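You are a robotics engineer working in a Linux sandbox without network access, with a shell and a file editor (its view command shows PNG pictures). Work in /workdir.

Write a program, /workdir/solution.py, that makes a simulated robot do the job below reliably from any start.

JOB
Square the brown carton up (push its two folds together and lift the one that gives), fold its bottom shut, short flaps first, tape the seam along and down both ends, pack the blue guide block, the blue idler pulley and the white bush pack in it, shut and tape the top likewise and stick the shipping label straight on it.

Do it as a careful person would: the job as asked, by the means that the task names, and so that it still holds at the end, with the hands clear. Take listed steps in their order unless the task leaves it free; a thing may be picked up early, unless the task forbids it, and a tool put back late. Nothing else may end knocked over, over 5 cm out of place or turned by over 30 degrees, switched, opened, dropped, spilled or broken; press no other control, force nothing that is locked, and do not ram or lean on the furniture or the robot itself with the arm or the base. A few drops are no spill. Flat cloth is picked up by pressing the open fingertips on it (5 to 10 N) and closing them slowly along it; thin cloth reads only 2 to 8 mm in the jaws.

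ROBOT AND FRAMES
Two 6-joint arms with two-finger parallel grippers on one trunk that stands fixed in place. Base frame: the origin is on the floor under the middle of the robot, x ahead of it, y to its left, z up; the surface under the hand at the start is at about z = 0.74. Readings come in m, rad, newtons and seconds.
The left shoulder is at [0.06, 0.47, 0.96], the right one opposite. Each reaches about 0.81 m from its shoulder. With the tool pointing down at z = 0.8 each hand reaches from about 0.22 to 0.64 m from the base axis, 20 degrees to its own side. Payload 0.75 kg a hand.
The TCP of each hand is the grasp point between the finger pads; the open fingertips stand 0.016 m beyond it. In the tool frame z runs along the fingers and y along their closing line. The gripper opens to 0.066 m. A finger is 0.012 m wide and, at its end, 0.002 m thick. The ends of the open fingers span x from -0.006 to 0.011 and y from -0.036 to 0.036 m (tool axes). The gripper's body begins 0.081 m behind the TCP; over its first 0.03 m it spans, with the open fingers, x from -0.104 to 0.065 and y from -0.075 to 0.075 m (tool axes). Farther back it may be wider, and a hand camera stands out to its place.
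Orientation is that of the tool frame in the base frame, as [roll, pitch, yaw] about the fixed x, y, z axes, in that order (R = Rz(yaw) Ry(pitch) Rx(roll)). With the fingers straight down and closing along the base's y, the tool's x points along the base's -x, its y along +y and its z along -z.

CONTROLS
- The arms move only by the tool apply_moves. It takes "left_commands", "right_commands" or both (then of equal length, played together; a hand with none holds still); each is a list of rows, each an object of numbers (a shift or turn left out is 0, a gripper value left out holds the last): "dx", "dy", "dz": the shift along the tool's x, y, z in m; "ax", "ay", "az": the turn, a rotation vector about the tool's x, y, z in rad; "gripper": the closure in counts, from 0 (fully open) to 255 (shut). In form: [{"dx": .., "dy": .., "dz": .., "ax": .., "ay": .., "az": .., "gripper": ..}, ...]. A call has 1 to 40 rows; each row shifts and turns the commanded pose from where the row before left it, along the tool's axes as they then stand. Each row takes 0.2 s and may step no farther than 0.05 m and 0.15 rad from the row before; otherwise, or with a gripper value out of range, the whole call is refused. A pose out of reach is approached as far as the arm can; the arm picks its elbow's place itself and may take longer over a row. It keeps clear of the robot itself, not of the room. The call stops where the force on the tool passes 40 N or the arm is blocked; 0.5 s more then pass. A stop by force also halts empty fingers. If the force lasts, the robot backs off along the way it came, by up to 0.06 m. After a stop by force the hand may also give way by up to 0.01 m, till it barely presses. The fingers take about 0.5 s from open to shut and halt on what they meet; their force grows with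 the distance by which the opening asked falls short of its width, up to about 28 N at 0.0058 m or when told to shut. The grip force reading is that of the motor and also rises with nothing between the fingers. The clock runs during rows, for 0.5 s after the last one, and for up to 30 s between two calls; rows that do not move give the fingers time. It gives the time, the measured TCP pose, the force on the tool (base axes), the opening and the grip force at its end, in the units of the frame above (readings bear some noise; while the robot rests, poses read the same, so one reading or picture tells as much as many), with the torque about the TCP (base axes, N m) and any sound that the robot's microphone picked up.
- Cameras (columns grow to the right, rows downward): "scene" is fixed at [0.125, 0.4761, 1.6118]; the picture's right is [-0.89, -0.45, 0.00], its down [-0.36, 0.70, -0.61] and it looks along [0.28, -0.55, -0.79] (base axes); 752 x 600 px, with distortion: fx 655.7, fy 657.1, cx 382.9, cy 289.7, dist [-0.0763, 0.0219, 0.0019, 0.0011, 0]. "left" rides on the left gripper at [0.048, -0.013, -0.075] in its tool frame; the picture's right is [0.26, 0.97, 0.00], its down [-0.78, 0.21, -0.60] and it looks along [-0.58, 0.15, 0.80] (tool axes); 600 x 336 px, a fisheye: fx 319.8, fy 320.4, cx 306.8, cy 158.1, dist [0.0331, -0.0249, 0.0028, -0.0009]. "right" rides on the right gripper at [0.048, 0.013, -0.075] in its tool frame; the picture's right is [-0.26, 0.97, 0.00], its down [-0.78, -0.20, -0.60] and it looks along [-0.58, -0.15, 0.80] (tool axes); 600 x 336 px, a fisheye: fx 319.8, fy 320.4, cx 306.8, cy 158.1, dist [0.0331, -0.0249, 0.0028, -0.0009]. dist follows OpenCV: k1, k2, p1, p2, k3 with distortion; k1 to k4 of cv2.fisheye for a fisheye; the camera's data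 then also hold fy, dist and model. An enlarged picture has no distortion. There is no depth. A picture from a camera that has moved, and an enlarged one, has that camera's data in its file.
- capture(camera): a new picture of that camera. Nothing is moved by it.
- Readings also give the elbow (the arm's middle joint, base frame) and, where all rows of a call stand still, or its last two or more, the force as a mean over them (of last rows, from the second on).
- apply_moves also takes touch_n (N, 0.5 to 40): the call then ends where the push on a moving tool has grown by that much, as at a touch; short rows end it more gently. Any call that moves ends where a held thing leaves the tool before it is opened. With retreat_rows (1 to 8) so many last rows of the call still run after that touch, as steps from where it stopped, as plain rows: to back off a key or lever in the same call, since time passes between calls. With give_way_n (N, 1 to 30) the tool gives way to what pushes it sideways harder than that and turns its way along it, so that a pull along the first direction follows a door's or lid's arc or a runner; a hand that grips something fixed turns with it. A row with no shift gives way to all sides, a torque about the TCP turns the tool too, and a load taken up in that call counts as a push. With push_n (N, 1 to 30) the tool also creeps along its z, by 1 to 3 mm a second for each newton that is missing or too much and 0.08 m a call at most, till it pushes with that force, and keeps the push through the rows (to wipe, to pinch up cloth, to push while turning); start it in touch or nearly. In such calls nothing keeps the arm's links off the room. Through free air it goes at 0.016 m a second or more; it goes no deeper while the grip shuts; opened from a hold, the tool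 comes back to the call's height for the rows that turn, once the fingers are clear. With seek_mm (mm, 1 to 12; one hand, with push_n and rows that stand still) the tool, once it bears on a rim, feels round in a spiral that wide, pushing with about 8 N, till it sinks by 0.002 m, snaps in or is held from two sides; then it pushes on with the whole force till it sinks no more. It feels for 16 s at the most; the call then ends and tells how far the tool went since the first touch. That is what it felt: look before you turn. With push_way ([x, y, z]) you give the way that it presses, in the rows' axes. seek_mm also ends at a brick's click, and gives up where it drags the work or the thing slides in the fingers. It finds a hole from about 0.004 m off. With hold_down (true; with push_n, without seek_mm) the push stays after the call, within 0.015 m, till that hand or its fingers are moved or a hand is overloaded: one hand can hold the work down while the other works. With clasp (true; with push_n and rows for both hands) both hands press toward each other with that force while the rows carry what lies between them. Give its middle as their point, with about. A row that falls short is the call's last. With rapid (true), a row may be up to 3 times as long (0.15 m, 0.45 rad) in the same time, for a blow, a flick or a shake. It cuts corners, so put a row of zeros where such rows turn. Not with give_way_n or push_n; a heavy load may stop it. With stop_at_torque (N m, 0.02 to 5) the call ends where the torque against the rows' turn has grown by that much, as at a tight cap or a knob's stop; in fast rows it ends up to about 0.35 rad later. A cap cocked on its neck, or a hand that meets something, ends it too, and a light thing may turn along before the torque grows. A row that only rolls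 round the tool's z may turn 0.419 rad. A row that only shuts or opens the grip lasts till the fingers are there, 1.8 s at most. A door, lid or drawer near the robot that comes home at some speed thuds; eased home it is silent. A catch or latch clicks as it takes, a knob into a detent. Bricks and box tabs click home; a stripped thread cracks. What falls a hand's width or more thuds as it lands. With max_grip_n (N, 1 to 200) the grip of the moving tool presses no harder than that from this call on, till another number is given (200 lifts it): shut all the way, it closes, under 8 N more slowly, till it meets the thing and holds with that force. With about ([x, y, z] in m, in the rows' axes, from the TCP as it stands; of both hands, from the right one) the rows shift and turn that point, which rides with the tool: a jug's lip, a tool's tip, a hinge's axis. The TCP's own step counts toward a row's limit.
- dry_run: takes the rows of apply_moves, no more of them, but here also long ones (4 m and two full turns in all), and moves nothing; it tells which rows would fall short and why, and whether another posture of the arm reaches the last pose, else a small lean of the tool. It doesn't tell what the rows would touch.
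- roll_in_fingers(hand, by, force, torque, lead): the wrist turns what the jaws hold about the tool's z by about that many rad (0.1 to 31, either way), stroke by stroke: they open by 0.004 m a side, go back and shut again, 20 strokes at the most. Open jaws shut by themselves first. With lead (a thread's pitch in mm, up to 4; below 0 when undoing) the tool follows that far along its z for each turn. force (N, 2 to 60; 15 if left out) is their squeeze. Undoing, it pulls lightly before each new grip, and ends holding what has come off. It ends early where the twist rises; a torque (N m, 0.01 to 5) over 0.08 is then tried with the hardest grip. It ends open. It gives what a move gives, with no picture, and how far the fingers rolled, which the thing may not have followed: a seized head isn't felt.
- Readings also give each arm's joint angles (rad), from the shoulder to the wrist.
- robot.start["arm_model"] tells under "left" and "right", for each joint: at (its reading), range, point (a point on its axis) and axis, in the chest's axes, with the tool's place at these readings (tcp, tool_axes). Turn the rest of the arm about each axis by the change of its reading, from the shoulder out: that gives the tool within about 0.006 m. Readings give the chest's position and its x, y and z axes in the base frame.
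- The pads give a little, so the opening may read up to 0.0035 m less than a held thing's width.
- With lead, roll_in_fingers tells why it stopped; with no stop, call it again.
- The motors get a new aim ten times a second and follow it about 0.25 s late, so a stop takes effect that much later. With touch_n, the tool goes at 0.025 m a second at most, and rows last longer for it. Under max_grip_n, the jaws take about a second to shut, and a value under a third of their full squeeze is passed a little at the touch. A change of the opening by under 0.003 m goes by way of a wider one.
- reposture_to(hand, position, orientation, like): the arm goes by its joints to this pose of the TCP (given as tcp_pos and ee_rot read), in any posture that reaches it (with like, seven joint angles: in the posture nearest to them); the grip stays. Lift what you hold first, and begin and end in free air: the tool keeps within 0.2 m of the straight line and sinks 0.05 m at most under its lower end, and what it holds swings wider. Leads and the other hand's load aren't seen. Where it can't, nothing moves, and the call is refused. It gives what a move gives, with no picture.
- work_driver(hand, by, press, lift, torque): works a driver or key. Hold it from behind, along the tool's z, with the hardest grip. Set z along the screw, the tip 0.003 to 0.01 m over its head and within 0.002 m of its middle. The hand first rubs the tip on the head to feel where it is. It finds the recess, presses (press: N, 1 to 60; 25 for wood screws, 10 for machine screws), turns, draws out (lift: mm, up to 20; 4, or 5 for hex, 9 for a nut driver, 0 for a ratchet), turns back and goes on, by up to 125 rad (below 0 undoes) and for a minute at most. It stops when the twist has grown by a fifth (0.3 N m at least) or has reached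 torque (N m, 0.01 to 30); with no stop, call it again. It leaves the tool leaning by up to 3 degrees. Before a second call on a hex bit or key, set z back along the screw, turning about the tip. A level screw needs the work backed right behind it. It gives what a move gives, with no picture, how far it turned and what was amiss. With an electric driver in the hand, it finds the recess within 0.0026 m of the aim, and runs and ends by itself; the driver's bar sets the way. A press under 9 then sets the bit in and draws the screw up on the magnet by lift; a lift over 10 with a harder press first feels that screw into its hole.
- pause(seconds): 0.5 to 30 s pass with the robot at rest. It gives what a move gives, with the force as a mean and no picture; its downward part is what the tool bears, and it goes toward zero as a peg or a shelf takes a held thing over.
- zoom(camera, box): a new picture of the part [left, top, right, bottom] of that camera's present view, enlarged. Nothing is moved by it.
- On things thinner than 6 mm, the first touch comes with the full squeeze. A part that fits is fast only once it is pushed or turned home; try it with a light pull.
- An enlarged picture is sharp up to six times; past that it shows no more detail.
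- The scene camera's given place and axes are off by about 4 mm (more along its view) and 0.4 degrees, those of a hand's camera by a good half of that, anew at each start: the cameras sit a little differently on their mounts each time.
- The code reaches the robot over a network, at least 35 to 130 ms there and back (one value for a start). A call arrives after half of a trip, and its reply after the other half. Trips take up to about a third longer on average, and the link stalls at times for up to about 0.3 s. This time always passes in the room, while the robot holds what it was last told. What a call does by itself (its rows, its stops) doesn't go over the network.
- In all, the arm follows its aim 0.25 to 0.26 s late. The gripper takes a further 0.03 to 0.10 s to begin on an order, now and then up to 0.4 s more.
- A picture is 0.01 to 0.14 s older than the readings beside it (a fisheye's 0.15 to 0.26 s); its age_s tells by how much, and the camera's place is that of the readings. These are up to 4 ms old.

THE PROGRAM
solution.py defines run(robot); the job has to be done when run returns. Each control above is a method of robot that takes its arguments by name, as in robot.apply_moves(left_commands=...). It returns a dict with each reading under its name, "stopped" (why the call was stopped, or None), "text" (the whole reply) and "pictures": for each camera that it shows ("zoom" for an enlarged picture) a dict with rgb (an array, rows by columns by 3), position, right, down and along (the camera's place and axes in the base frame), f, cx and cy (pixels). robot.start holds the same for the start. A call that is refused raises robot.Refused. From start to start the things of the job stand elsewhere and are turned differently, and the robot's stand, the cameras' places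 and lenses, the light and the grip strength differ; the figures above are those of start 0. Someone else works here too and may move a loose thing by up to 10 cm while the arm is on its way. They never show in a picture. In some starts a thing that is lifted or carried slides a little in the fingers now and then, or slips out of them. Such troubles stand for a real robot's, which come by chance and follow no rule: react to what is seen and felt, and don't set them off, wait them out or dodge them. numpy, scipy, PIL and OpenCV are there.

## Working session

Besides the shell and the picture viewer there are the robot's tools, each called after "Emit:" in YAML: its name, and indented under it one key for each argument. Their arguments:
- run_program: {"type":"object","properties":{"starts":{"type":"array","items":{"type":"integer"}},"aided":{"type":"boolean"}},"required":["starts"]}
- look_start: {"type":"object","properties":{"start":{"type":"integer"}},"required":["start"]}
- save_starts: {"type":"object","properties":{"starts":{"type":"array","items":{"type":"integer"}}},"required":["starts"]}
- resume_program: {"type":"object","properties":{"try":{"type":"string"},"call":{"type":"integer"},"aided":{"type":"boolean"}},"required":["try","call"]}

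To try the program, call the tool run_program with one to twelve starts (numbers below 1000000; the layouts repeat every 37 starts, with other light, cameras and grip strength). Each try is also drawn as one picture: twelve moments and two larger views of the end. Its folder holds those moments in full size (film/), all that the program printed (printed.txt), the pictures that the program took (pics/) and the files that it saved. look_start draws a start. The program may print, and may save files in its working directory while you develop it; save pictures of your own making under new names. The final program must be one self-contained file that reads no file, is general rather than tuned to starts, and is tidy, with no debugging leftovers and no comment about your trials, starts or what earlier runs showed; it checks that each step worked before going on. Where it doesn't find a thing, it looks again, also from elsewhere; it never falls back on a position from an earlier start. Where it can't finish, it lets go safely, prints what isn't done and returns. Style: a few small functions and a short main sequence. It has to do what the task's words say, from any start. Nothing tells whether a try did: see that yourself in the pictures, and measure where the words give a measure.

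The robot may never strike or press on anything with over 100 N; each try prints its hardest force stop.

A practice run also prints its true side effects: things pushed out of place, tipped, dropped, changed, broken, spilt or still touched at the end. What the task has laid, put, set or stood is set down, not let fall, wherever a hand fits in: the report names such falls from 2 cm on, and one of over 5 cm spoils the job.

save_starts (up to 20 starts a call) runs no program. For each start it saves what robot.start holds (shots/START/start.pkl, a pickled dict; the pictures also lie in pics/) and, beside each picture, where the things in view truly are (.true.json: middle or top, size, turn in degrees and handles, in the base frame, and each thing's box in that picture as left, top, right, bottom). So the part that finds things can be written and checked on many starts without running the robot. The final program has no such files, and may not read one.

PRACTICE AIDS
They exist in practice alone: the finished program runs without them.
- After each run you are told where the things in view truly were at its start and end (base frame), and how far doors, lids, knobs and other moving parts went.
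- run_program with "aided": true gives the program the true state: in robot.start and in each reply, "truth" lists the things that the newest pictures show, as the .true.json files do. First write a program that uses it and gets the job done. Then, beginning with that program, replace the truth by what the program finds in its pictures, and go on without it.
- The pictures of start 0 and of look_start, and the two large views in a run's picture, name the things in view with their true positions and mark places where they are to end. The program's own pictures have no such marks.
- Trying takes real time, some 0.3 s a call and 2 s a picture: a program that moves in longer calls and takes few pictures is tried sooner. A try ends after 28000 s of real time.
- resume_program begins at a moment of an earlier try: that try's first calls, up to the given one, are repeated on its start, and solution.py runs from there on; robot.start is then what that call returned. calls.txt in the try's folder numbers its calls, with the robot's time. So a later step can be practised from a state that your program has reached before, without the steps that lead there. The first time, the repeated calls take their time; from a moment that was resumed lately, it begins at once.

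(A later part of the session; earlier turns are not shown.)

Emit:
run_program:
  starts: [1]
  aided: true

```text
start 1: the program ran to its end; ended at 2 s after 12 calls; force stops 0; side effects: none; picture: runs/004_start1/film.png
truly, at the start (base frame, m): brown carton middle [0.45, -0.155, 0.742], turned -90.0 degrees; blue guide block middle [0.378, 0.03, 0.754], turned -68.0 degrees; brown carton inside top [0.406, -0.155, 0.828], turned -90.0 degrees; blue idler pulley middle [0.316, 0.17, 0.753], turned -32.0 degrees; white bush pack middle [0.354, 0.281, 0.755], turned -55.0 degrees; shipping label middle [0.543, 0.147, 0.815], turned -96.0 degrees; brown carton left bottom flap middle [0.36, -0.12, 0.749], turned to 0.0 degrees (shut 90.0, open 0.0); brown carton front bottom flap middle [0.356, -0.156, 0.742], turned to 0.0 degrees (shut 90.0, open 0.0); brown carton left wall middle [0.45, -0.12, 0.749], turned to 2.0 degrees (shut 90.0, open 0.0); label feeder middle [0.569, 0.145, 0.777], turned -96.0 degrees; brown carton back bottom flap middle [0.357, -0.325, 0.752], turned to 0.0 degrees (shut 90.0, open 0.0); brown carton back wall middle [0.451, -0.325, 0.752], turned to 178.0 degrees (shut 90.0, open 0.0); brown carton right bottom flap middle [0.361, -0.361, 0.745], turned to -0.0 degrees (shut 90.0, open 0.0); brown carton left top flap middle [0.54, -0.119, 0.749], turned to 0.0 degrees (shut 90.0, open 0.0); brown carton front top flap middle [0.544, -0.155, 0.742], turned to 0.0 degrees (shut 90.0, open 0.0); brown carton right wall middle [0.451, -0.36, 0.745], turned to 2.0 degrees (shut 90.0, open 0.0)
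truly, at the end (base frame, m): brown carton middle [0.45, -0.155, 0.742], turned -90.0 degrees; blue guide block middle [0.378, 0.03, 0.754], turned -68.0 degrees; brown carton inside top [0.406, -0.155, 0.828], turned -90.0 degrees; blue idler pulley middle [0.316, 0.17, 0.753], turned -32.0 degrees; white bush pack middle [0.354, 0.281, 0.755], turned -55.0 degrees; shipping label middle [0.543, 0.147, 0.815], turned -96.0 degrees; brown carton left bottom flap middle [0.36, -0.12, 0.749], turned to 0.0 degrees (shut 90.0, open 0.0); brown carton front bottom flap middle [0.356, -0.156, 0.742], turned to 0.0 degrees (shut 90.0, open 0.0); label feeder middle [0.569, 0.145, 0.777], turned -96.0 degrees; brown carton left wall middle [0.45, -0.12, 0.749], turned to 2.0 degrees (shut 90.0, open 0.0); brown carton back bottom flap middle [0.357, -0.325, 0.752], turned to 0.0 degrees (shut 90.0, open 0.0); brown carton back wall middle [0.451, -0.325, 0.752], turned to 178.0 degrees (shut 90.0, open 0.0); brown carton right bottom flap middle [0.361, -0.361, 0.745], turned to -0.0 degrees (shut 90.0, open 0.0); brown carton left top flap middle [0.54, -0.119, 0.749], turned to 0.0 degrees (shut 90.0, open 0.0); brown carton front top flap middle [0.544, -0.155, 0.742], turned to 0.0 degrees (shut 90.0, open 0.0); brown carton right wall middle [0.451, -0.36, 0.745], turned to 2.0 degrees (shut 90.0, open 0.0)
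truly, parts that move: brown carton left bottom flap turns from 90 (shut) to 0 (open) degrees: 0 at the start, 0 to 0 on the way, 0 at the end; brown carton front bottom flap turns from 90 (shut) to 0 (open) degrees: 0 at the start, 0 to 0 on the way, 0 at the end; brown carton left wall turns from 90 (shut) to 0 (open) degrees: 2 at the start, 2 to 2 on the way, 2 at the end; brown carton back bottom flap turns from 90 (shut) to 0 (open) degrees: 0 at the start, 0 to 0 on the way, 0 at the end; brown carton back wall turns from 90 (shut) to 0 (open) degrees: 178 at the start, 178 to 178 on the way, 178 at the end; brown carton right bottom flap turns from 90 (shut) to 0 (open) degrees: -0 at the start, -0 to -0 on the way, -0 at the end; brown carton left top flap turns from 90 (shut) to 0 (open) degrees: 0 at the start, 0 to 0 on the way, 0 at the end; brown carton front top flap turns from 90 (shut) to 0 (open) degrees: 0 at the start, 0 to 0 on the way, 0 at the end
', 'centre': [0.316, 0.17, 0.753], 'size': [0.054, 0.054, 0.026], 'yaw': -32.0, 'tilt': 0, 'foot_top_z': [0.74, 0.766]}, {'name': 'white bush pack', 'centre': [0.354, 0.281, 0.755], 'size': [0.07, 0.045, 0.03], 'yaw': -55.0, 'tilt': 0, 'foot_top_z': [0.74, 0.77]}, {'name': 'shipping label', 'centre': [0.543, 0.147, 0.815], 'size': [0.076, 0.114, 0.0], 'yaw': -96.0, 'tilt': 0, 'foot_top_z': [0.814, 0.816]}, {'name': 'brown carton left bottom flap', 'centre': [0.36, -0.12, 0.749], 'handles': [[0.325, -0.148, 0.75]], 'moves': 'turns', 'axis': [0.01, -1.0, 0.03], 'pivot': [0.403, -0.12, 0.749], 'now': 0.0, 'shut_open': [90.0, 0.0]}, {'name': 'brown carton front bottom flap', 'centre': [0.356, -0.156, 0.742], 'handles': [[0.321, -0.117, 0.742]], 'moves': 'turns', 'axis': [-0.01, 1.0, 0.0], 'pivot': [0.4, -0.155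, 0.742], 'now': 0.0, 'shut_open': [90.0, 0.0]}, {'name': 'label feeder', 'centre': [0.569, 0.145, 0.777], 'size': [0.12, 0.118, 0.075], 'yaw': -96.0, 'tilt': 0, 'foot_top_z': [0.74, 0.815]}, {'name': 'brown carton left wall', 'centre': [0.45, -0.12, 0.749], 'moves': 'turns', 'axis': [-1.0, -0.01, 0.0], 'pivot': [0.45, -0.205, 0.75], 'now': 2.0, 'shut_open': [90.0, 0.0]}, {'name': 'brown carton back bottom flap', 'centre': [0.357, -0.325, 0.752], 'handles': [[0.323, -0.365, 0.752]], 'moves': 'turns', 'axis': [0.01, -1.0, 0.0], 'pivot': [0.4, -0.325, 0.752], 'now': 0.0, 'shut_open': [90.0, 0.0]}, {'name': 'brown carton back wall', 'centre': [0.451, -0.325, 0.752], 'moves': 'turns', 'axis': [-1.0, -0.01, 0.0], 'pivot': [0.452, -0.445, 0.75], 'now': 178.0, 'shut_open': [90.0, 0.0]}, {'name': 'brown carton right bottom flap', 'centre': [0.361, -0.361, 0.745], 'handles': [[0.326, -0.333, 0.744]], 'moves': 'turns', 'axis': [-0.01, 1.0, -0.03], 'pivot': [0.405, -0.36, 0.745], 'now': -0.0, 'shut_open': [90.0, 0.0]}, {'name': 'brown carton left top flap', 'centre': [0.54, -0.119, 0.749], 'handles': [[0.575, -0.119, 0.749]], 'moves': 'turns', 'axis': [-0.01, 1.0, -0.03], 'pivot': [0.497, -0.12, 0.749], 'now': 0.0, 'shut_open': [90.0, 0.0]}, {'name': 'brown carton front top flap', 'centre': [0.544, -0.155, 0.742], 'handles': [[0.579, -0.154, 0.742]], 'moves': 'turns', 'axis': [0.01, -1.0, 0.0], 'pivot': [0.501, -0.155, 0.742], 'now': 0.0, 'shut_open': [90.0, 0.0]}, {'name': 'brown carton right wall', 'centre': [0.451, -0.36, 0.745], 'moves': 'turns', 'axis': [-1.0, -0.01, 0.0], 'pivot': [0.451, -0.275, 0.743], 'now': 2.0, 'shut_open': [90.0, 0.0]}], 'pictures': {}}
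```

```bash
cd /workdir; ls -R runs/004_start1; head -c 9000 runs/004_start1/printed.txt; cat runs/004_start1/calls.txt
```

```text
runs/004_start1:
calls.txt
film
film.png
pics
printed.txt
solution.py

runs/004_start1/film:
00_0s.png
01_0s.png
02_0s.png
03_0s.png
04_0s.png
05_0s.png
06_2s.png
07_2s.png
08_2s.png
09_2s.png
10_2s.png
11_2s.png

runs/004_start1/pics:
000_left.json
000_left.png
000_right.json
000_right.png
000_scene.json
000_scene.png
001_zoom.json
001_zoom.png
002_zoom.json
002_zoom.png
003_zoom.json
003_zoom.png
004_zoom.json
004_zoom.png
005_zoom.json
005_zoom.png
006_zoom.json
006_zoom.png
007_zoom.json
007_zoom.png
008_zoom.json
008_zoom.png
009_zoom.json
009_zoom.png
/workdir/runs/004_start1 ['.link', 'solution.py', 'printed.txt', 'pics']
['Refused', 'start']
dict_keys(['stopped', 'text', 'clock', 'left_tcp_pos', 'left_ee_rot', 'left_force', 'left_torque', 'left_opening', 'left_finger_force', 'left_joint angles', 'left_elbow', 'right_tcp_pos', 'right_ee_rot', 'right_force', 'right_torque', 'right_opening', 'right_finger_force', 'right_joint angles', 'right_elbow', 'chest position', 'chest axes', 'truth', 'pictures', 'arm_model'])
0.7575082778930664 3.05 times; it has an f, cx and cy of its own {'position': array([ 0.2563, -0.7728,  1.4517]), 'right': array([ 0.9449, -0.3272,  0.    ]), 'down': array([-0.2386, -0.6891, -0.6842]), 'along': array([ 0.2239,  0.6465, -0.7293]), 'f': 1960.9, 'cx': -413.1, 'cy': 659.3, 'age_s': 0.051} (599, 752, 3)
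0.617321252822876 2.93 times; it has an f, cx and cy of its own {'position': array([ 0.2563, -0.7728,  1.4517]), 'right': array([ 0.9449, -0.3272,  0.    ]), 'down': array([-0.2386, -0.6891, -0.6842]), 'along': array([ 0.2239,  0.6465, -0.7293]), 'f': 1884.7, 'cx': -379.5, 'cy': 119.8, 'age_s': 0.045} (599, 752, 3)
0.6279489994049072 2.53 times; it has an f, cx and cy of its own {'position': array([ 0.2563, -0.7728,  1.4517]), 'right': array([ 0.9449, -0.3272,  0.    ]), 'down': array([-0.2386, -0.6891, -0.6842]), 'along': array([ 0.2239,  0.6465, -0.7293]), 'f': 1625.8, 'cx': 7.8, 'cy': -221.6, 'age_s': 0.038} (599, 752, 3)
0.6411211490631104 5.26 times; it has an f, cx and cy of its own {'position': array([ 0.2563, -0.7728,  1.4517]), 'right': array([ 0.9449, -0.3272,  0.    ]), 'down': array([-0.2386, -0.6891, -0.6842]), 'along': array([ 0.2239,  0.6465, -0.7293]), 'f': 3383.6, 'cx': -810.2, 'cy': -687.3, 'age_s': 0.098} (599, 752, 3)
0.5968842506408691 4.85 times; it has an f, cx and cy of its own {'position': array([ 0.2563, -0.7728,  1.4517]), 'right': array([ 0.9449, -0.3272,  0.    ]), 'down': array([-0.2386, -0.6891, -0.6842]), 'along': array([ 0.2239,  0.6465, -0.7293]), 'f': 3121.0, 'cx': -223.8, 'cy': -729.4, 'age_s': 0.091} (599, 752, 3)
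0.611771821975708 5.38 times; it has an f, cx and cy of its own {'position': array([ 0.2563, -0.7728,  1.4517]), 'right': array([ 0.9449, -0.3272,  0.    ]), 'down': array([-0.2386, -0.6891, -0.6842]), 'along': array([ 0.2239,  0.6465, -0.7293]), 'f': 3459.7, 'cx': 419.1, 'cy': 1027.1, 'age_s': 0.075} (599, 752, 3)
0.6306107044219971 4.22 times; it has an f, cx and cy of its own {'position': array([ 0.2563, -0.7728,  1.4517]), 'right': array([ 0.9449, -0.3272,  0.    ]), 'down': array([-0.2386, -0.6891, -0.6842]), 'along': array([ 0.2239,  0.6465, -0.7293]), 'f': 2718.0, 'cx': 836.7, 'cy': 682.1, 'age_s': 0.078} (599, 752, 3)
0.6073508262634277 3.74 times; it has an f, cx and cy of its own {'position': array([ 0.2563, -0.7728,  1.4517]), 'right': array([ 0.9449, -0.3272,  0.    ]), 'down': array([-0.2386, -0.6891, -0.6842]), 'along': array([ 0.2239,  0.6465, -0.7293]), 'f': 2409.7, 'cx': 500.2, 'cy': 298.6, 'age_s': 0.071} (599, 752, 3)
0.6085894107818604 3.38 times; it has an f, cx and cy of its own {'position': array([ 0.2563, -0.7728,  1.4517]), 'right': array([ 0.9449, -0.3272,  0.    ]), 'down': array([-0.2386, -0.6891, -0.6842]), 'along': array([ 0.2239,  0.6465, -0.7293]), 'f': 2177.4, 'cx': 283.4, 'cy': -279.7, 'age_s': 0.065} (599, 752, 3)
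clock: 1.3
left_tcp_pos: [0.3372, 0.1024, 1.0051]
left_ee_rot: [3.127, -0.011, 3.137]
left_force: [-1.1, 1.9, -1.1]
left_torque: [-0.11, -0.05, -0.02]
left_opening: 0.066
left_finger_force: 0.1
left_joint angles: [0.925, 0.37, 0.0, 1.244, 0.0, 1.545, 0.92]
left_elbow: [0.1591, 0.339, 1.2178]
right_tcp_pos: [0.3127, -0.1629, 1.0512]
right_ee_rot: [-3.13, -0.014, -3.138]
right_force: [-1.4, -2.9, -0.8]
right_torque: [0.1, -0.03, -0.01]
right_opening: 0.066
right_finger_force: 0.2
right_joint angles: [0.881, 0.141, 0.0, 1.421, 0.003, 1.599, 0.876]
right_elbow: [0.1249, -0.392, 1.249]
right joints allow a turn about the tool's z of: [2.094, -3.84]
chest position: [0.0, -0.0, 0.9601]
chest axes: [[1.0, 0.0, 0.0], [0.0, 1.0, 0.0], [0.0, 0.0, 1.0]] dict_keys([])
dict_keys(['stopped', 'text', 'clock', 'left_tcp_pos', 'left_ee_rot', 'left_force', 'left_torque', 'left_opening', 'left_finger_force', 'left_joint angles', 'left_elbow', 'right_tcp_pos', 'right_ee_rot', 'right_force', 'right_torque', 'right_opening', 'right_finger_force', 'right_joint angles', 'right_elbow', "right joints allow a turn about the tool's z of", 'chest position', 'chest axes', 'truth', 'pictures'])
[{"name": "brown carton", "centre": [0.45, -0.155, 0.742], "size": [0.24, 0.101, 0.004], "yaw": -90.0, "tilt": 0, "foot_top_z": [0.74, 0.743]}, {"name": "blue guide block", "centre": [0.378, 0.03, 0.754], "size": [0.052, 0.104, 0.028], "yaw": -68.0, "tilt": 0, "foot_top_z": [0.74, 0.768]}, {"name": "brown carton inside", "top": [0.406, -0.155, 0.828], "size": [0.228, 0.158], "yaw": -90.0}, {"name": "blue idler pulley", "centre": [0.316, 0.17, 0.753], "size": [0.054, 0.054, 0.026], "yaw": -32.0, "tilt": 0, "foot_top_z": [0.74, 0.766]}, {"name": "white bush pack", "centre": [0.354, 0.281, 0.755], "size": [0.07, 0.045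, 0.03], "yaw": -55.0, "tilt": 0, "foot_top_z": [0.74, 0.77]}, {"name": "shipping label", "centre": [0.543, 0.147, 0.815], "size": [0.076, 0.114, 0.0], "yaw": -96.0, "tilt": 0, "foot_top_z": [0.814, 0.816]}, {"name": "brown carton left bottom flap", "centre": [0.36, -0.12, 0.749], "handles": [[0.325, -0.148, 0.75]], "moves": "turns", "axis": [0.01, -1.0, 0.03], "pivot": [0.403, -0.12, 0.749], "now": 0.0, "shut_open": [90.0, 0.0]}, {"name": "brown carton front bottom flap", "centre": [0.356, -0.156, 0.742], "handles": [[0.321, -0.117, 0.742]], "moves": "turns", "axis": [-0.01, 1.0, 0.0], "pivot": [0.4, -0.155, 0.742], "now": 0.0, "shut_open": [90.0, 0.0]}, {"name": "label feeder", "centre": [0.569, 0.145, 0.777], "size": [0.12, 0.118, 0.075], "yaw": -96.0, "tilt": 0, "foot_top_z": [0.74, 0.815]}, {"name": "brown carton left wall", "centre": [0.45, -0.12, 0.749], "moves": "turns", "axis": [-1.0, -0.01, 0.0], "pivot": [0.45, -0.205, 0.75], "now": 2.0, "shut_open": [90.0, 0.0]}, {"name": "brown carton back bottom flap", "centre": [0.357, -0.325, 0.752], "handles": [[0.323, -0.365, 0.752]], "moves": "turns", "axis": [0.01, -1.0, 0.0], "pivot": [0.4, -0.325, 0.752], "now": 0.0, "shut_open": [90.0, 0.0]}, {"name": "brown carton back wall", "centre": [0.451, -0.325, 0.752], "moves": "turns", "axis": [-1.0, -0.01, 0.0], "pivot": [0.452, -0.445, 0.75], "now": 178.0, "shut_open": [90.0, 0.0]}, {"name": "brown carton right bottom flap", "centre": [0.361, -0.361, 0.745], "handles": [[0.326, -0.333, 0.744]], "moves": "turns", "axis": [-0.01, 1.0, -0.03], "pivot": [0.405, -0.36, 0.745], "now": -0.0, "shut_open": [90.0, 0.0]}, {"name": "brown carton left top flap", "centre": [0.54, -0.119, 0.749], "handles": [[0.575, -0.119, 0.749]], "moves": "turns", "axis": [-0.01, 1.0, -0.03], "pivot":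 [0.497, -0.12, 0.749], "now": 0.0, "shut_open": [90.0, 0.0]}, {"name": "brown carton front top flap", "centre": [0.544, -0.155, 0.742], "handles": [[0.579, -0.154, 0.742]], "moves": "turns", "axis": [0.01, -1.0, 0.0], "pivot": [0.501, -0.155, 0.742], "now": 0.0, "shut_open": [90.0, 0.0]}, {"name": "brown carton right wall", "centre": [0.451, -0.36, 0.745], "moves": "turns", "axis": [-1.0, -0.01, 0.0], "pivot": [0.451, -0.275, 0.743], "now": 2.0, "shut_open": [90.0, 0.0]}]
{'stopped': None, 'text': 'right hand would fall short: row 1, 2, 3 (row 1: the arm is stretched; short by 0.025 m and 0.0 rad; no clear posture reaches the last pose from here)', 'right hand would fall short': 'row 1, 2, 3 (row 1: the arm is stretched; short by 0.025 m and 0.0 rad; no clear posture reaches the last pose from here)', 'truth': [{'name': 'brown carton', 'centre': [0.45, -0.155, 0.742], 'size': [0.24, 0.101, 0.004], 'yaw': -90.0, 'tilt': 0, 'foot_top_z': [0.74, 0.743]}, {'name': 'blue guide block', 'centre': [0.378, 0.03, 0.754], 'size': [0.052, 0.104, 0.028], 'yaw': -68.0, 'tilt': 0, 'foot_top_z': [0.74, 0.768]}, {'name': 'brown carton inside', 'top': [0.406, -0.155, 0.828], 'size': [0.228, 0.158], 'yaw': -90.0}, {'name': 'blue idler pulley', 'centre': [0.316, 0.17, 0.753], 'size': [0.054, 0.054, 0.026], 'yaw': -32.0, 'tilt': 0, 'foot_top_z': [0.74, 0.766]}, {'name': 'white bush pack', 'centre': [0.354, 0.281, 0.755], 'size': [0.07, 0.045, 0.03], 'yaw': -55.0, 'tilt': 0, 'foot_top_z': [0.74, 0.77]}, {'name': 'shipping label', 'centre': [0.543, 0.147, 0.815], 'size': [0.076, 0.114, 0.0], 'yaw': -96.0, 'tilt': 0, 'foot_top_z': [0.814, 0.816]}, {'name': 'brown carton left bottom flap', 'centre': [0.36, -0.12, 0.749], 'handles': [[0.325, -0.148, 0.75]], 'moves': 'turns', 'axis': [0.01, -1.0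, 0.03], 'pivot': [0.403, -0.12, 0.749], 'now': 0.0, 'shut_open': [90.0, 0.0]}, {'name': 'brown carton front bottom flap', 'centre': [0.356, -0.156, 0.742], 'handles': [[0.321, -0.117, 0.742]], 'moves': 'turns', 'axis': [-0.01, 1.0, 0.0], 'pivot': [0.4, -0.155, 01 0.1 s zoom
2 0.1 s zoom
3 0.2 s zoom
4 0.2 s zoom
5 0.3 s zoom
6 0.4 s zoom
7 0.4 s zoom
8 0.5 s zoom
9 0.6 s zoom
10 1.3 s apply_moves
11 1.4 s dry_run
12 2.4 s pause
```

```bash
cd /workdir; cat > mont.py <<'EOF'
import sys, cv2, numpy as np
def mont(files, out, cols=2, scale=1.0, gain=1.0):
    ims=[cv2.imread(f) if isinstance(f,str) else f for f in files]
    h=max(i.shape[0] for i in ims); w=max(i.shape[1] for i in ims)
    o=[]
    for f,i in zip(files,ims):
        a=np.zeros((h,w,3),np.uint8); a[:i.shape[0],:i.shape[1]]=i
        if gain!=1: a=(255*(a/255.)**(1/gain)).astype(np.uint8)
        a=cv2.resize(a,None,fx=scale,fy=scale,interpolation=cv2.INTER_AREA)
        if isinstance(f,str): cv2.putText(a,f.split('/')[-1][:-4],(3,14),0,0.45,(0,255,255),1)
        o.append(a)
    while len(o)%cols: o.append(o[0]*0)
    cv2.imwrite(out,np.vstack([np.hstack(o[i:i+cols]) for i in range(0,len(o),cols)]))
if __name__=='__main__':
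    mont(sys.argv[4:], sys.argv[1], int(sys.argv[2]), float(sys.argv[3]), 1.4)
EOF
python3 mont.py tmp/a.png 2 1 runs/004_start1/pics/00[1-4]_zoom.png; python3 mont.py tmp/b.png 2 1 runs/004_start1/pics/00[5-79]_zoom.png
```

```text
(no output)
```

View /workdir/tmp/a.png

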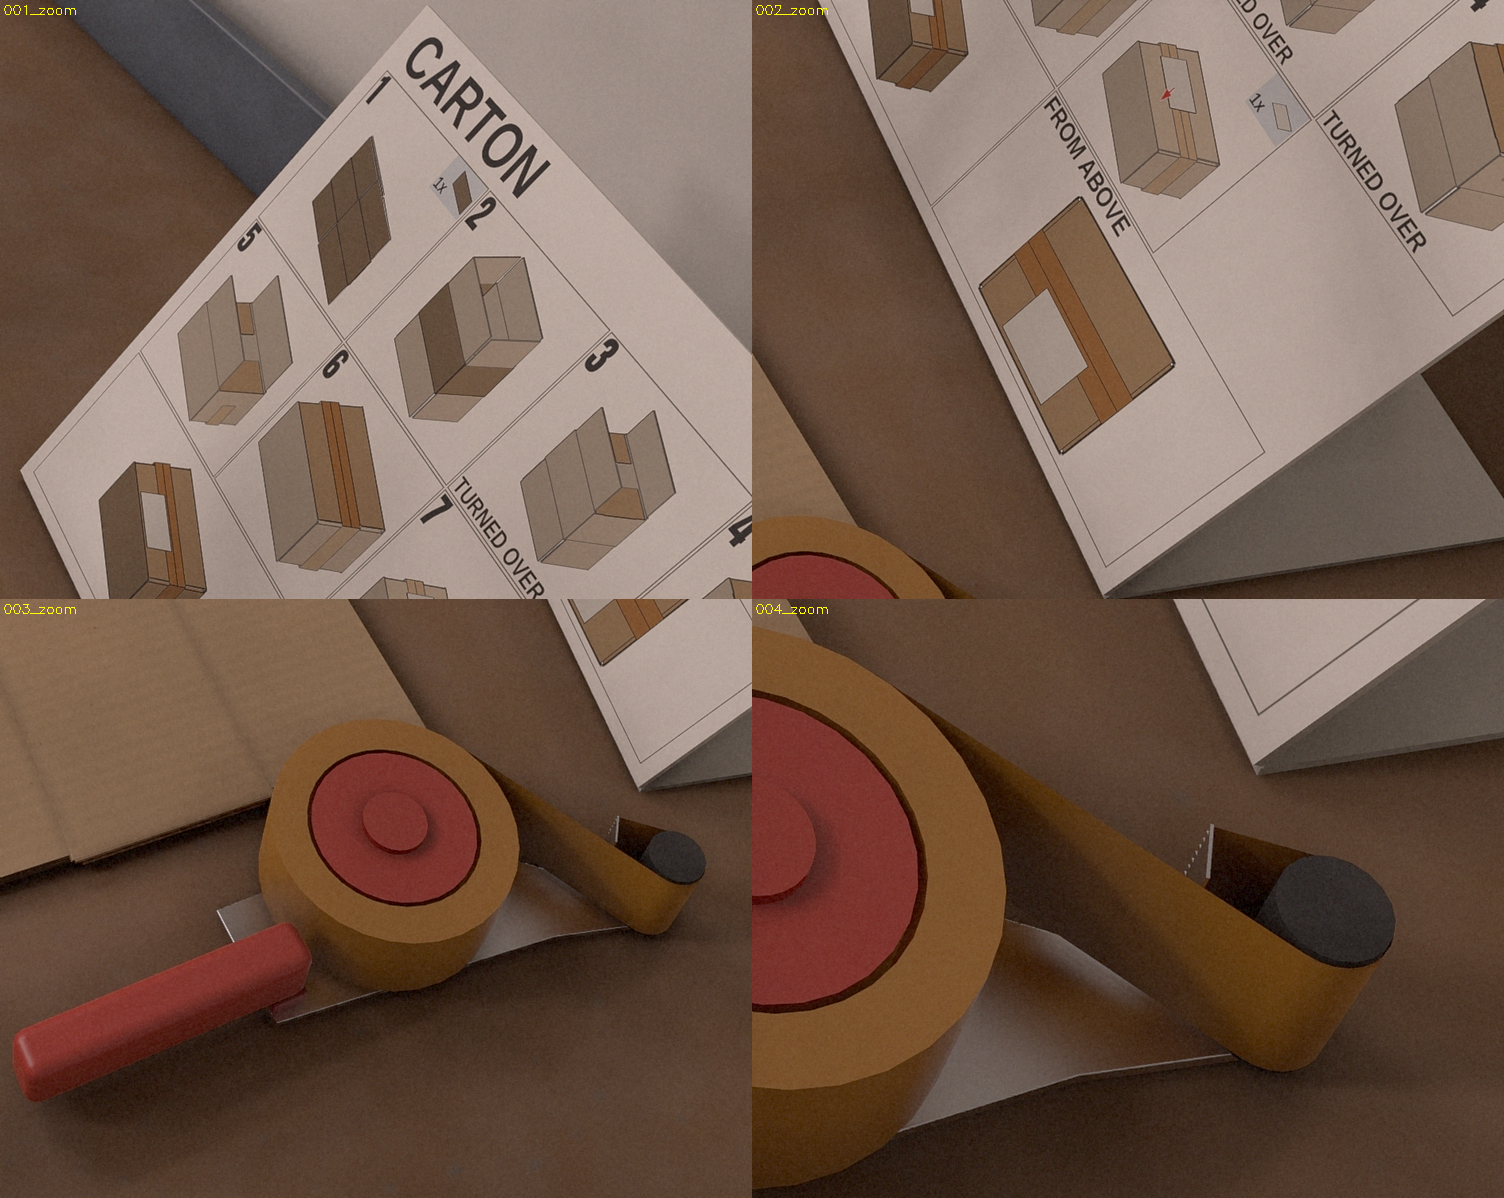

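View /workdir/tmp/b.png

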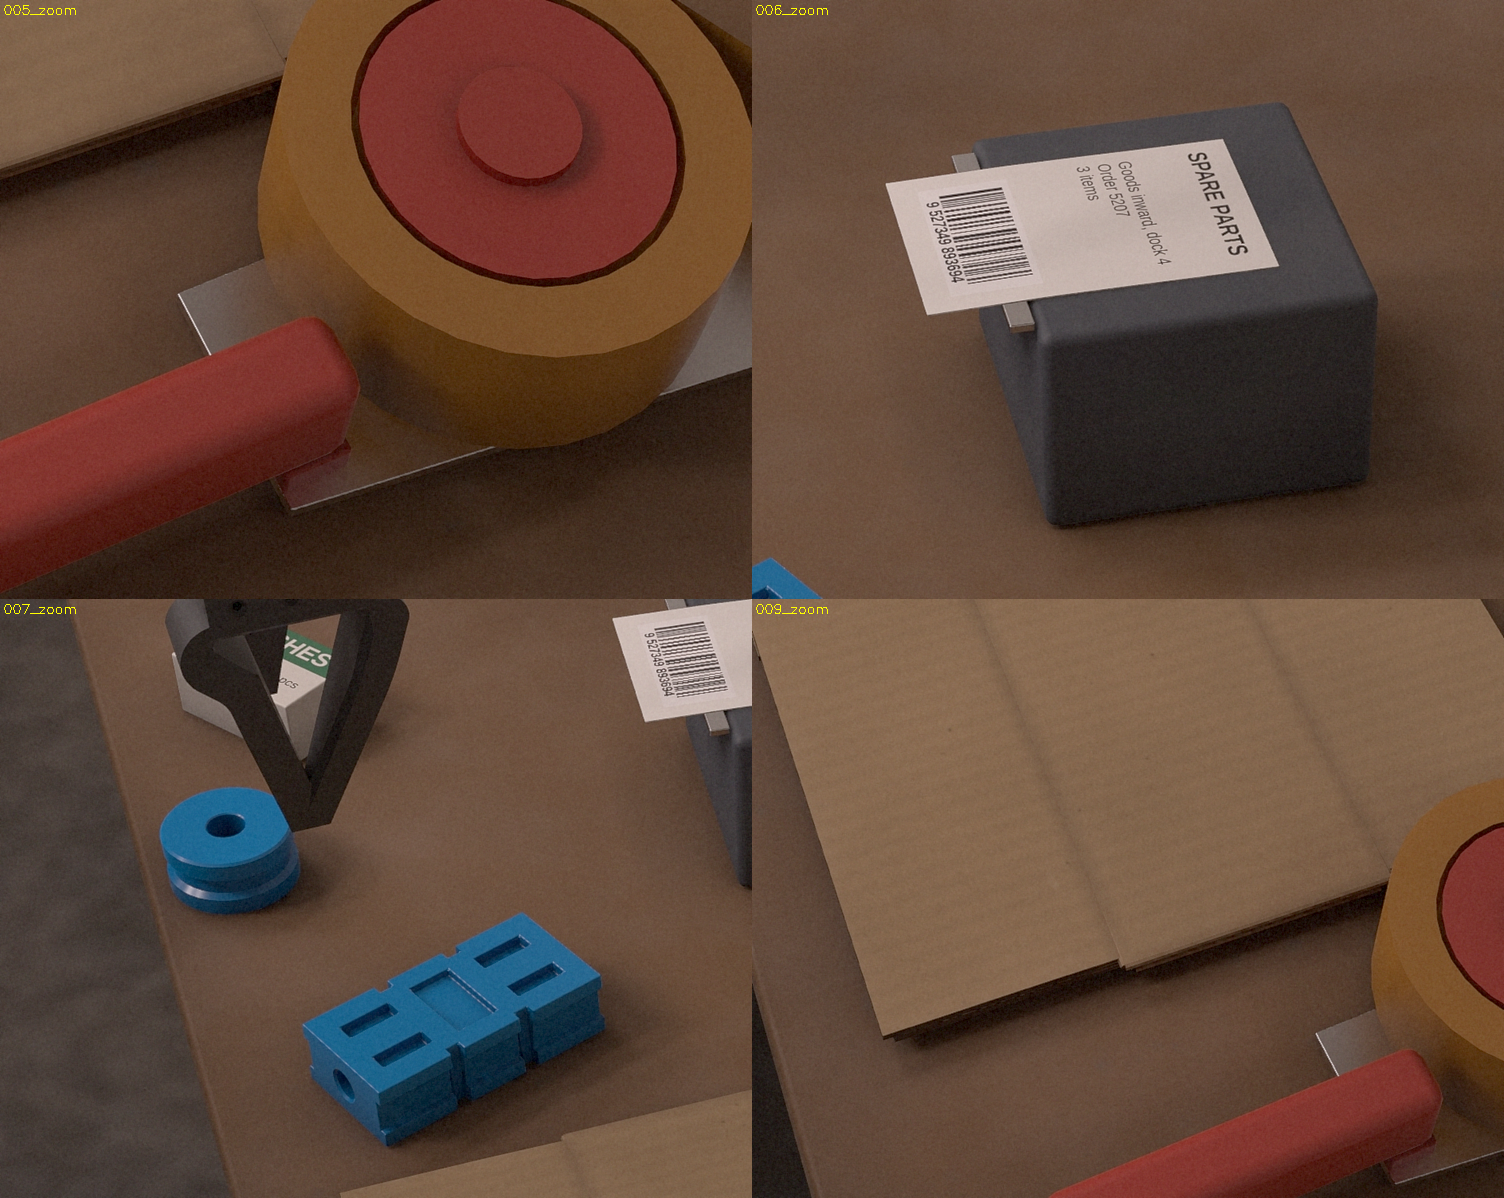

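```bash
cd /workdir; cat > truth.py <<'EOF'
import json,pickle
def load(i):
    d={}
    for c in ['scene','left','right']:
        for t in json.load(open(f'/workdir/shots/{i}/pics/000_{c}.true.json'))['things']: d[t['name']]=t
    return pickle.load(open(f'/workdir/shots/{i}/start.pkl','rb')),d
EOF
python3 -c "
from truth import *
import numpy as np, cv2
outs=[]
for i in range(37):
    s,d=load(i)
    f=lambda n: ('%5.2f %5.2f %4d'%(*d[n]['centre'][:2],d[n]['yaw'])) if n in d else ' '*16
    print('%2d'%i,'|'.join(f(n) for n in ['brown carton','red tape gun','label feeder','blue guide block','blue idler pulley','white bush pack']), np.round(s['pictures']['scene']['position'],2), d['brown carton']['foot_top_z'][0])
    p=s['pictures']['scene']
    xs=np.arange(1.05,0.1,-0.004); ys=np.arange(0.65,-0.95,-0.004)
    X,Y=np.meshgrid(xs,ys,indexing='ij'); P=np.stack([X,Y,0*X+0.74],-1)-p['position']
    u=P@p['right']/(P@p['along']); v=P@p['down']/(P@p['along']); r2=u*u+v*v; k=p['dist']; g=1+k[0]*r2+k[1]*r2*r2
    im=cv2.remap(p['rgb'],(u*g*p['f']+p['cx']).astype('f4'),(v*g*p['fy']+p['cy']).astype('f4'),1)[:,:,::-1].copy()
    im=(255*(im/255.)**.7).astype('u1')
    for x in [0.2,0.4,0.6,0.8]:
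        for y in np.arange(-.8,.61,.2): cv2.circle(im,(int((0.65-y)/.004),int((1.05-x)/.004)),1,(0,255,0) if abs(y)>.01 else (0,0,255),-1)
    cv2.putText(im,str(i),(3,18),0,.6,(0,255,255),2); outs.append(im)
from mont import mont
mont(outs[:20],'tmp/a.png',4); mont(outs[20:],'tmp/b.png',4)
"
```

```text
 0  0.42 -0.07  -90| 0.43 -0.49   10| 0.56  0.17  -90| 0.43  0.13   54| 0.29  0.26  -99| 0.46  0.29   99 [0.12 0.48 1.61] 0.74
 1  0.45 -0.15  -90|                | 0.57  0.14  -96| 0.38  0.03  -68| 0.32  0.17  -32| 0.35  0.28  -55 [ 0.26 -0.77  1.45] 0.74
 2  0.47 -0.15  -82|                | 0.67  0.10  -75| 0.41  0.12  -44| 0.55  0.26    0| 0.55  0.09   87 [0.32 0.4  1.64] 0.74
 3  0.49 -0.17  -75|                | 0.60  0.07  -78| 0.45  0.08 -141| 0.32  0.23   58| 0.32  0.04 -160 [ 0.14 -0.82  1.95] 0.74
 4  0.36 -0.08  -58|                | 0.61  0.10 -125| 0.45  0.20  -91| 0.30  0.30   28| 0.43  0.28   14 [ 0.25 -0.52  1.63] 0.74
 5  0.41 -0.03  -76|                | 0.56  0.20  -82| 0.36  0.19   62| 0.42  0.35   60| 0.32  0.32  113 [ 0.05 -0.65  1.87] 0.74
 6  0.47 -0.17  -90|                | 0.61  0.07  -90| 0.43  0.06   64| 0.34  0.20    3| 0.46  0.18 -126 [ 0.33 -0.74  1.54] 0.74
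 7  0.51 -0.15  -94| 0.48 -0.54   10| 0.61  0.12  -90| 0.34  0.08  101| 0.43  0.20  135| 0.48  0.06  103 [0.19 0.57 1.35] 0.74
 8  0.46 -0.12  -95|                | 0.55  0.20  -95| 0.33  0.07  -71| 0.32  0.17 -105| 0.40  0.22   66 [ 0.1  -0.67  1.4 ] 0.74
 9  0.46 -0.17  -99|                | 0.61  0.03  -98| 0.44  0.02  -86| 0.42  0.25    8| 0.35  0.15  -24 [ 0.29 -0.67  1.62] 0.74
10  0.46 -0.06  -71|                | 0.66  0.12 -105| 0.47  0.19 -166| 0.44  0.34 -171| 0.34  0.19  127 [ 0.38 -0.69  1.49] 0.74
11  0.42 -0.17  -90|                |                | 0.38  0.05   40| 0.45  0.20  148| 0.31  0.23  125 [ 0.12 -0.74  1.48] 0.74
12  0.42 -0.09  -67|                | 0.63  0.12  -72| 0.34  0.10 -111| 0.31  0.22 -176| 0.42  0.22   84 [ 0.08 -0.65  1.54] 0.74
13  0.35 -0.17    7| 0.41 -0.45   17| 0.57  0.11  -70| 0.34  0.08   50| 0.42  0.30  165| 0.37  0.18  169 [ 0.34 -0.65  1.58] 0.74
14  0.42 -0.07  -90|                | 0.56  0.17  -90| 0.34  0.12  -87| 0.29  0.28 -169| 0.45  0.27  -21 [0.09 0.44 1.61] 0.74
15  0.47 -0.14  -84|                | 0.64  0.19 -119| 0.48  0.05  -79| 0.38  0.20  120| 0.46  0.16  -85 [ 0.37 -0.59  1.61] 0.74
16  0.47 -0.07  -90|                | 0.61  0.17  -90| 0.40  0.12  -87| 0.31  0.25    6| 0.50  0.23 -177 [ 0.3  -0.64  1.54] 0.74
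17  0.44 -0.16  -92|                |                | 0.42  0.10  134| 0.29  0.14  -84| 0.46  0.23  -33 [0.25 0.49 1.53] 0.74
18  0.43 -0.14  -83|                | 0.59  0.10 -102| 0.39  0.13  -91| 0.30  0.04  131| 0.41  0.26  106 [ 0.28 -0.72  1.49] 0.74
19  0.45 -0.07  -87|                | 0.62  0.19  -96| 0.45  0.16 -152| 0.39  0.30   26| 0.51  0.34  -12 [-0.15  0.45  1.49] 0.74
20  0.38 -0.14  -76|                |                | 0.44  0.12  141| 0.32  0.04 -171| 0.30  0.26  -17 [ 0.25 -0.65  1.65] 0.74Traceback (most recent call last):
  File "<string>", line 8, in <module>
    print('%2d'%i,'|'.join(f(n) for n in ['brown carton','red tape gun','label feeder','blue guide block','blue idler pulley','white bush pack']), np.round(s['pictures']['scene']['position'],2), d['brown carton']['foot_top_z'][0])
                                                                                                                                                                                                   ~^^^^^^^^^^^^^^^^
KeyError: 'brown carton'
```

View /workdir/tmp/a.png

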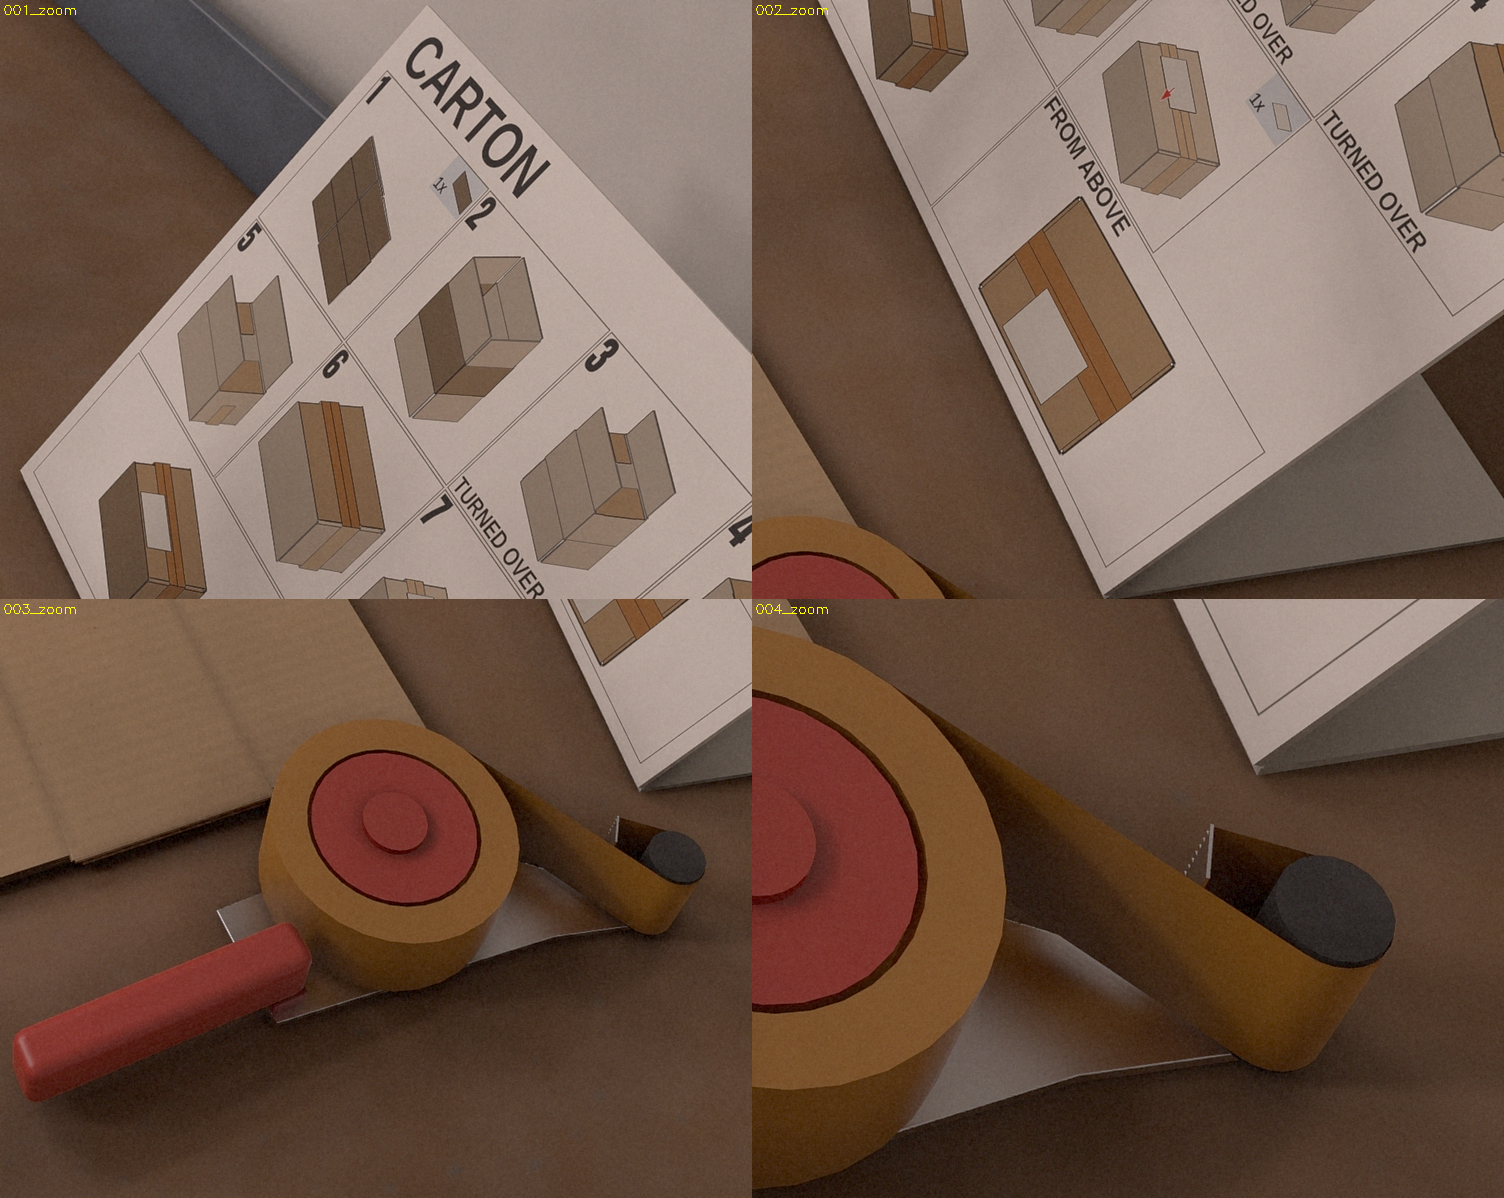

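View /workdir/tmp/b.png

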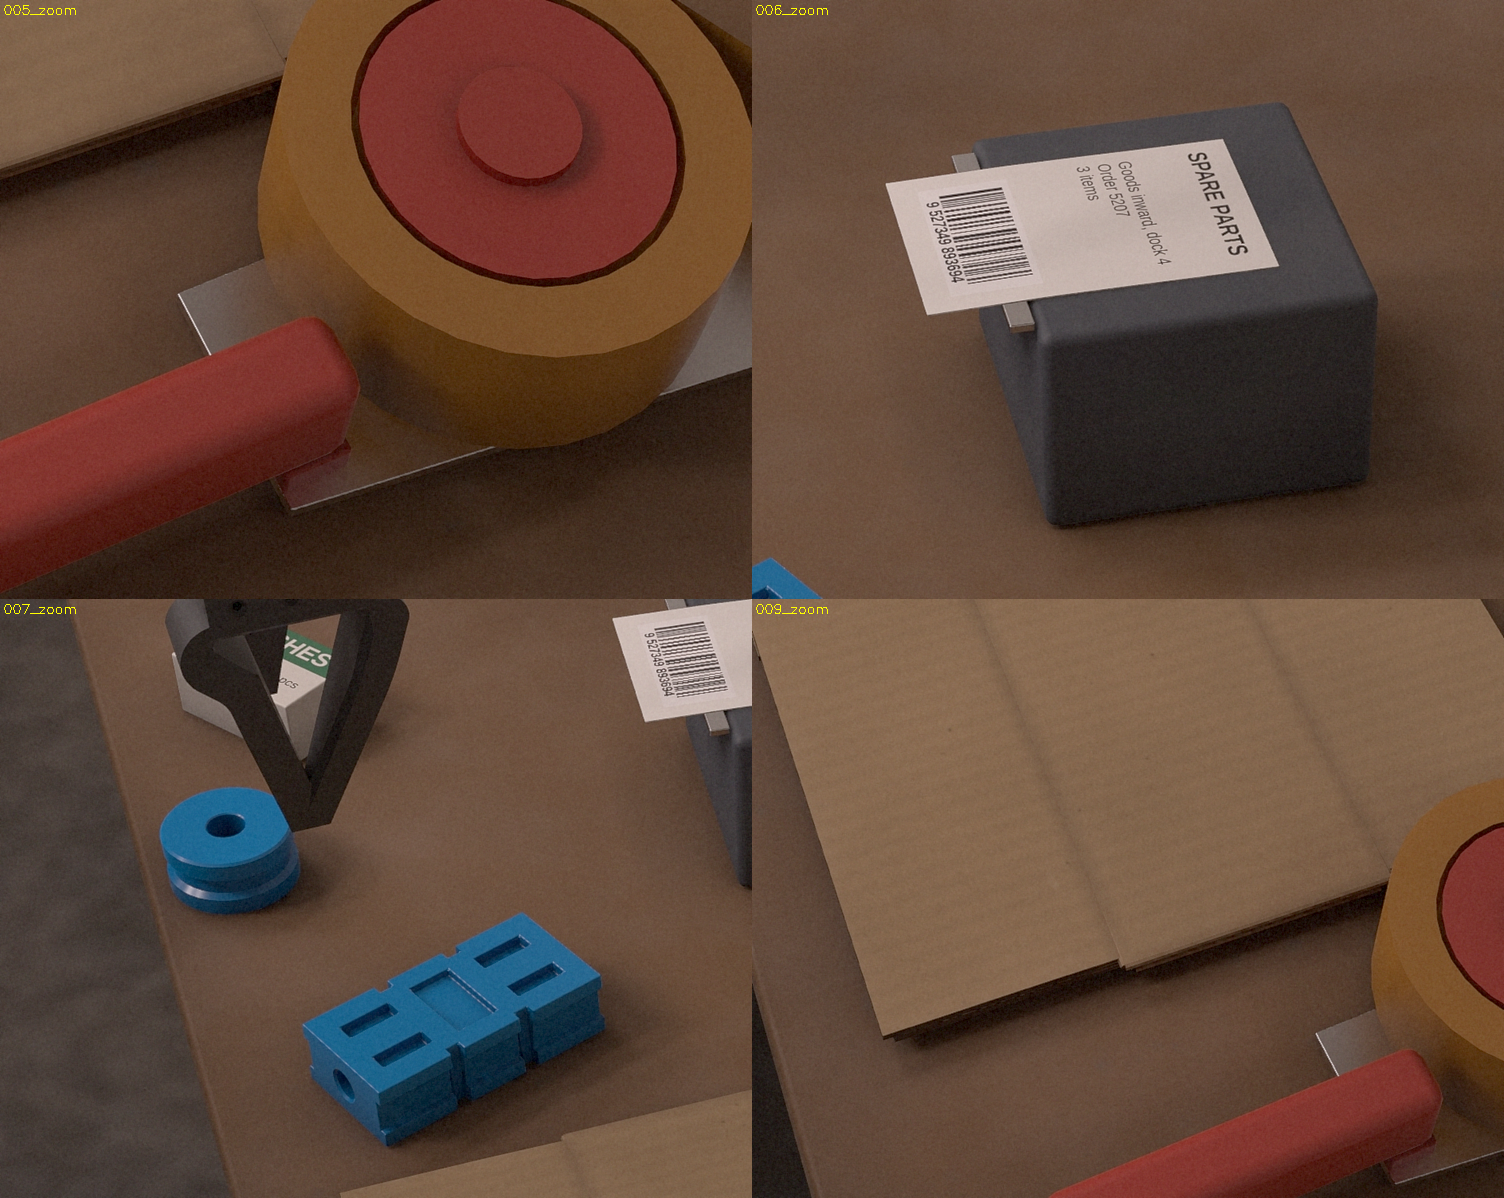

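```bash
cd /workdir; python3 -c "
from truth import *
import numpy as np, cv2
outs=[]
for i in range(37):
    s,d=load(i)
    f=lambda n: ('%5.2f %5.2f %4d'%(*d[n]['centre'][:2],d[n]['yaw'])) if n in d else ' '*16
    if i>20: print('%2d'%i,'|'.join(f(n) for n in ['brown carton','red tape gun','label feeder','blue guide block','blue idler pulley','white bush pack']), np.round(s['pictures']['scene']['position'],2))
    p=s['pictures']['scene']
    xs=np.arange(1.05,0.1,-0.004); ys=np.arange(0.65,-0.95,-0.004)
    X,Y=np.meshgrid(xs,ys,indexing='ij'); P=np.stack([X,Y,0*X+0.74],-1)-p['position']
    u=P@p['right']/(P@p['along']); v=P@p['down']/(P@p['along']); r2=u*u+v*v; k=p['dist']; g=1+k[0]*r2+k[1]*r2*r2
    im=cv2.remap(p['rgb'],(u*g*p['f']+p['cx']).astype('f4'),(v*g*p['fy']+p['cy']).astype('f4'),1)[:,:,::-1].copy()
    im=(255*(im/255.)**.7).astype('u1')
    for x in [0.2,0.4,0.6,0.8]:
        for y in np.arange(-.8,.61,.2): cv2.circle(im,(int((0.65-y)/.004),int((1.05-x)/.004)),1,(0,255,0) if abs(y)>.01 else (0,0,255),-1)
    cv2.putText(im,str(i),(3,18),0,.6,(0,255,255),2); outs.append(im)
from mont import mont
mont(outs[:20],'tmp/a.png',4); mont(outs[20:],'tmp/b.png',4)
"
```

```text
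21                 |                |                | 0.44 -0.03 -108| 0.35  0.11   34| 0.47  0.13   81 [ 0.19 -0.77  1.46]
22  0.48 -0.27 -101|                | 0.53  0.07  -92| 0.42 -0.07  -90| 0.29 -0.13  -55| 0.30  0.07  -11 [0.18 0.54 1.8 ]
23  0.42 -0.12  -90|                | 0.56  0.12  -90| 0.31  0.14    2| 0.47  0.24   91| 0.43  0.10  138 [ 0.21 -0.76  1.45]
24  0.42 -0.07  -90|                | 0.56  0.17  -90| 0.42  0.10  -81| 0.29  0.27  116| 0.42  0.20  147 [ 0.28 -0.52  1.65]
25  0.33 -0.14  -73|                | 0.62  0.10  -57| 0.44  0.08 -110| 0.31  0.19  127| 0.29  0.07    4 [-0.29  0.21  1.49]
26  0.42 -0.13  -90|                | 0.59  0.09  -77| 0.31  0.10   66| 0.30  0.27  -43| 0.44  0.23 -148 [ 0.14 -0.68  1.46]
27                 |                |                | 0.37  0.08 -128| 0.54  0.21 -167| 0.43  0.25   55 [ 0.35 -0.73  1.45]
28                 |                |                | 0.46  0.15 -105| 0.32  0.20  163| 0.49  0.30 -134 [ 0.26 -0.54  1.62]
29  0.40 -0.26  -61| 0.53 -0.61   26| 0.68 -0.09  -85| 0.50  0.03  -53| 0.41  0.13   -1| 0.51  0.19  -49 [-0.3   0.53  2.22]
30  0.42 -0.14 -106| 0.54 -0.52   27| 0.61  0.08  -99| 0.35  0.31   80| 0.41  0.07  160| 0.43  0.15  168 [0.37 0.66 1.46]
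31  0.42 -0.17  -90|                |                | 0.42  0.18 -180| 0.45 -0.00  103| 0.34  0.17  126 [ 0.15 -0.82  1.4 ]
32                 |                | 0.66  0.07  -90| 0.37  0.02 -171| 0.39  0.15 -173| 0.54  0.02   31 [-0.15  0.58  2.22]
33  0.50 -0.21  -66| 0.50 -0.59   20| 0.61  0.12 -130| 0.44  0.06 -121| 0.32  0.15  158| 0.46  0.20  119 [ 0.12 -0.66  1.56]
34  0.47 -0.17  -90|                |                | 0.32  0.01 -167| 0.34  0.17  130| 0.47  0.22 -168 [ 0.13 -0.76  1.43]
35  0.47 -0.07  -84| 0.48 -0.43   19| 0.60  0.24  -79| 0.48  0.10   92| 0.34  0.13  -32| 0.46  0.18   50 [0.33 0.47 1.62]
36  0.39 -0.17  -79|                | 0.66  0.07 -114| 0.48  0.07   43| 0.33  0.02  -51| 0.46  0.19  165 [-0.11  0.5   1.9 ]
```

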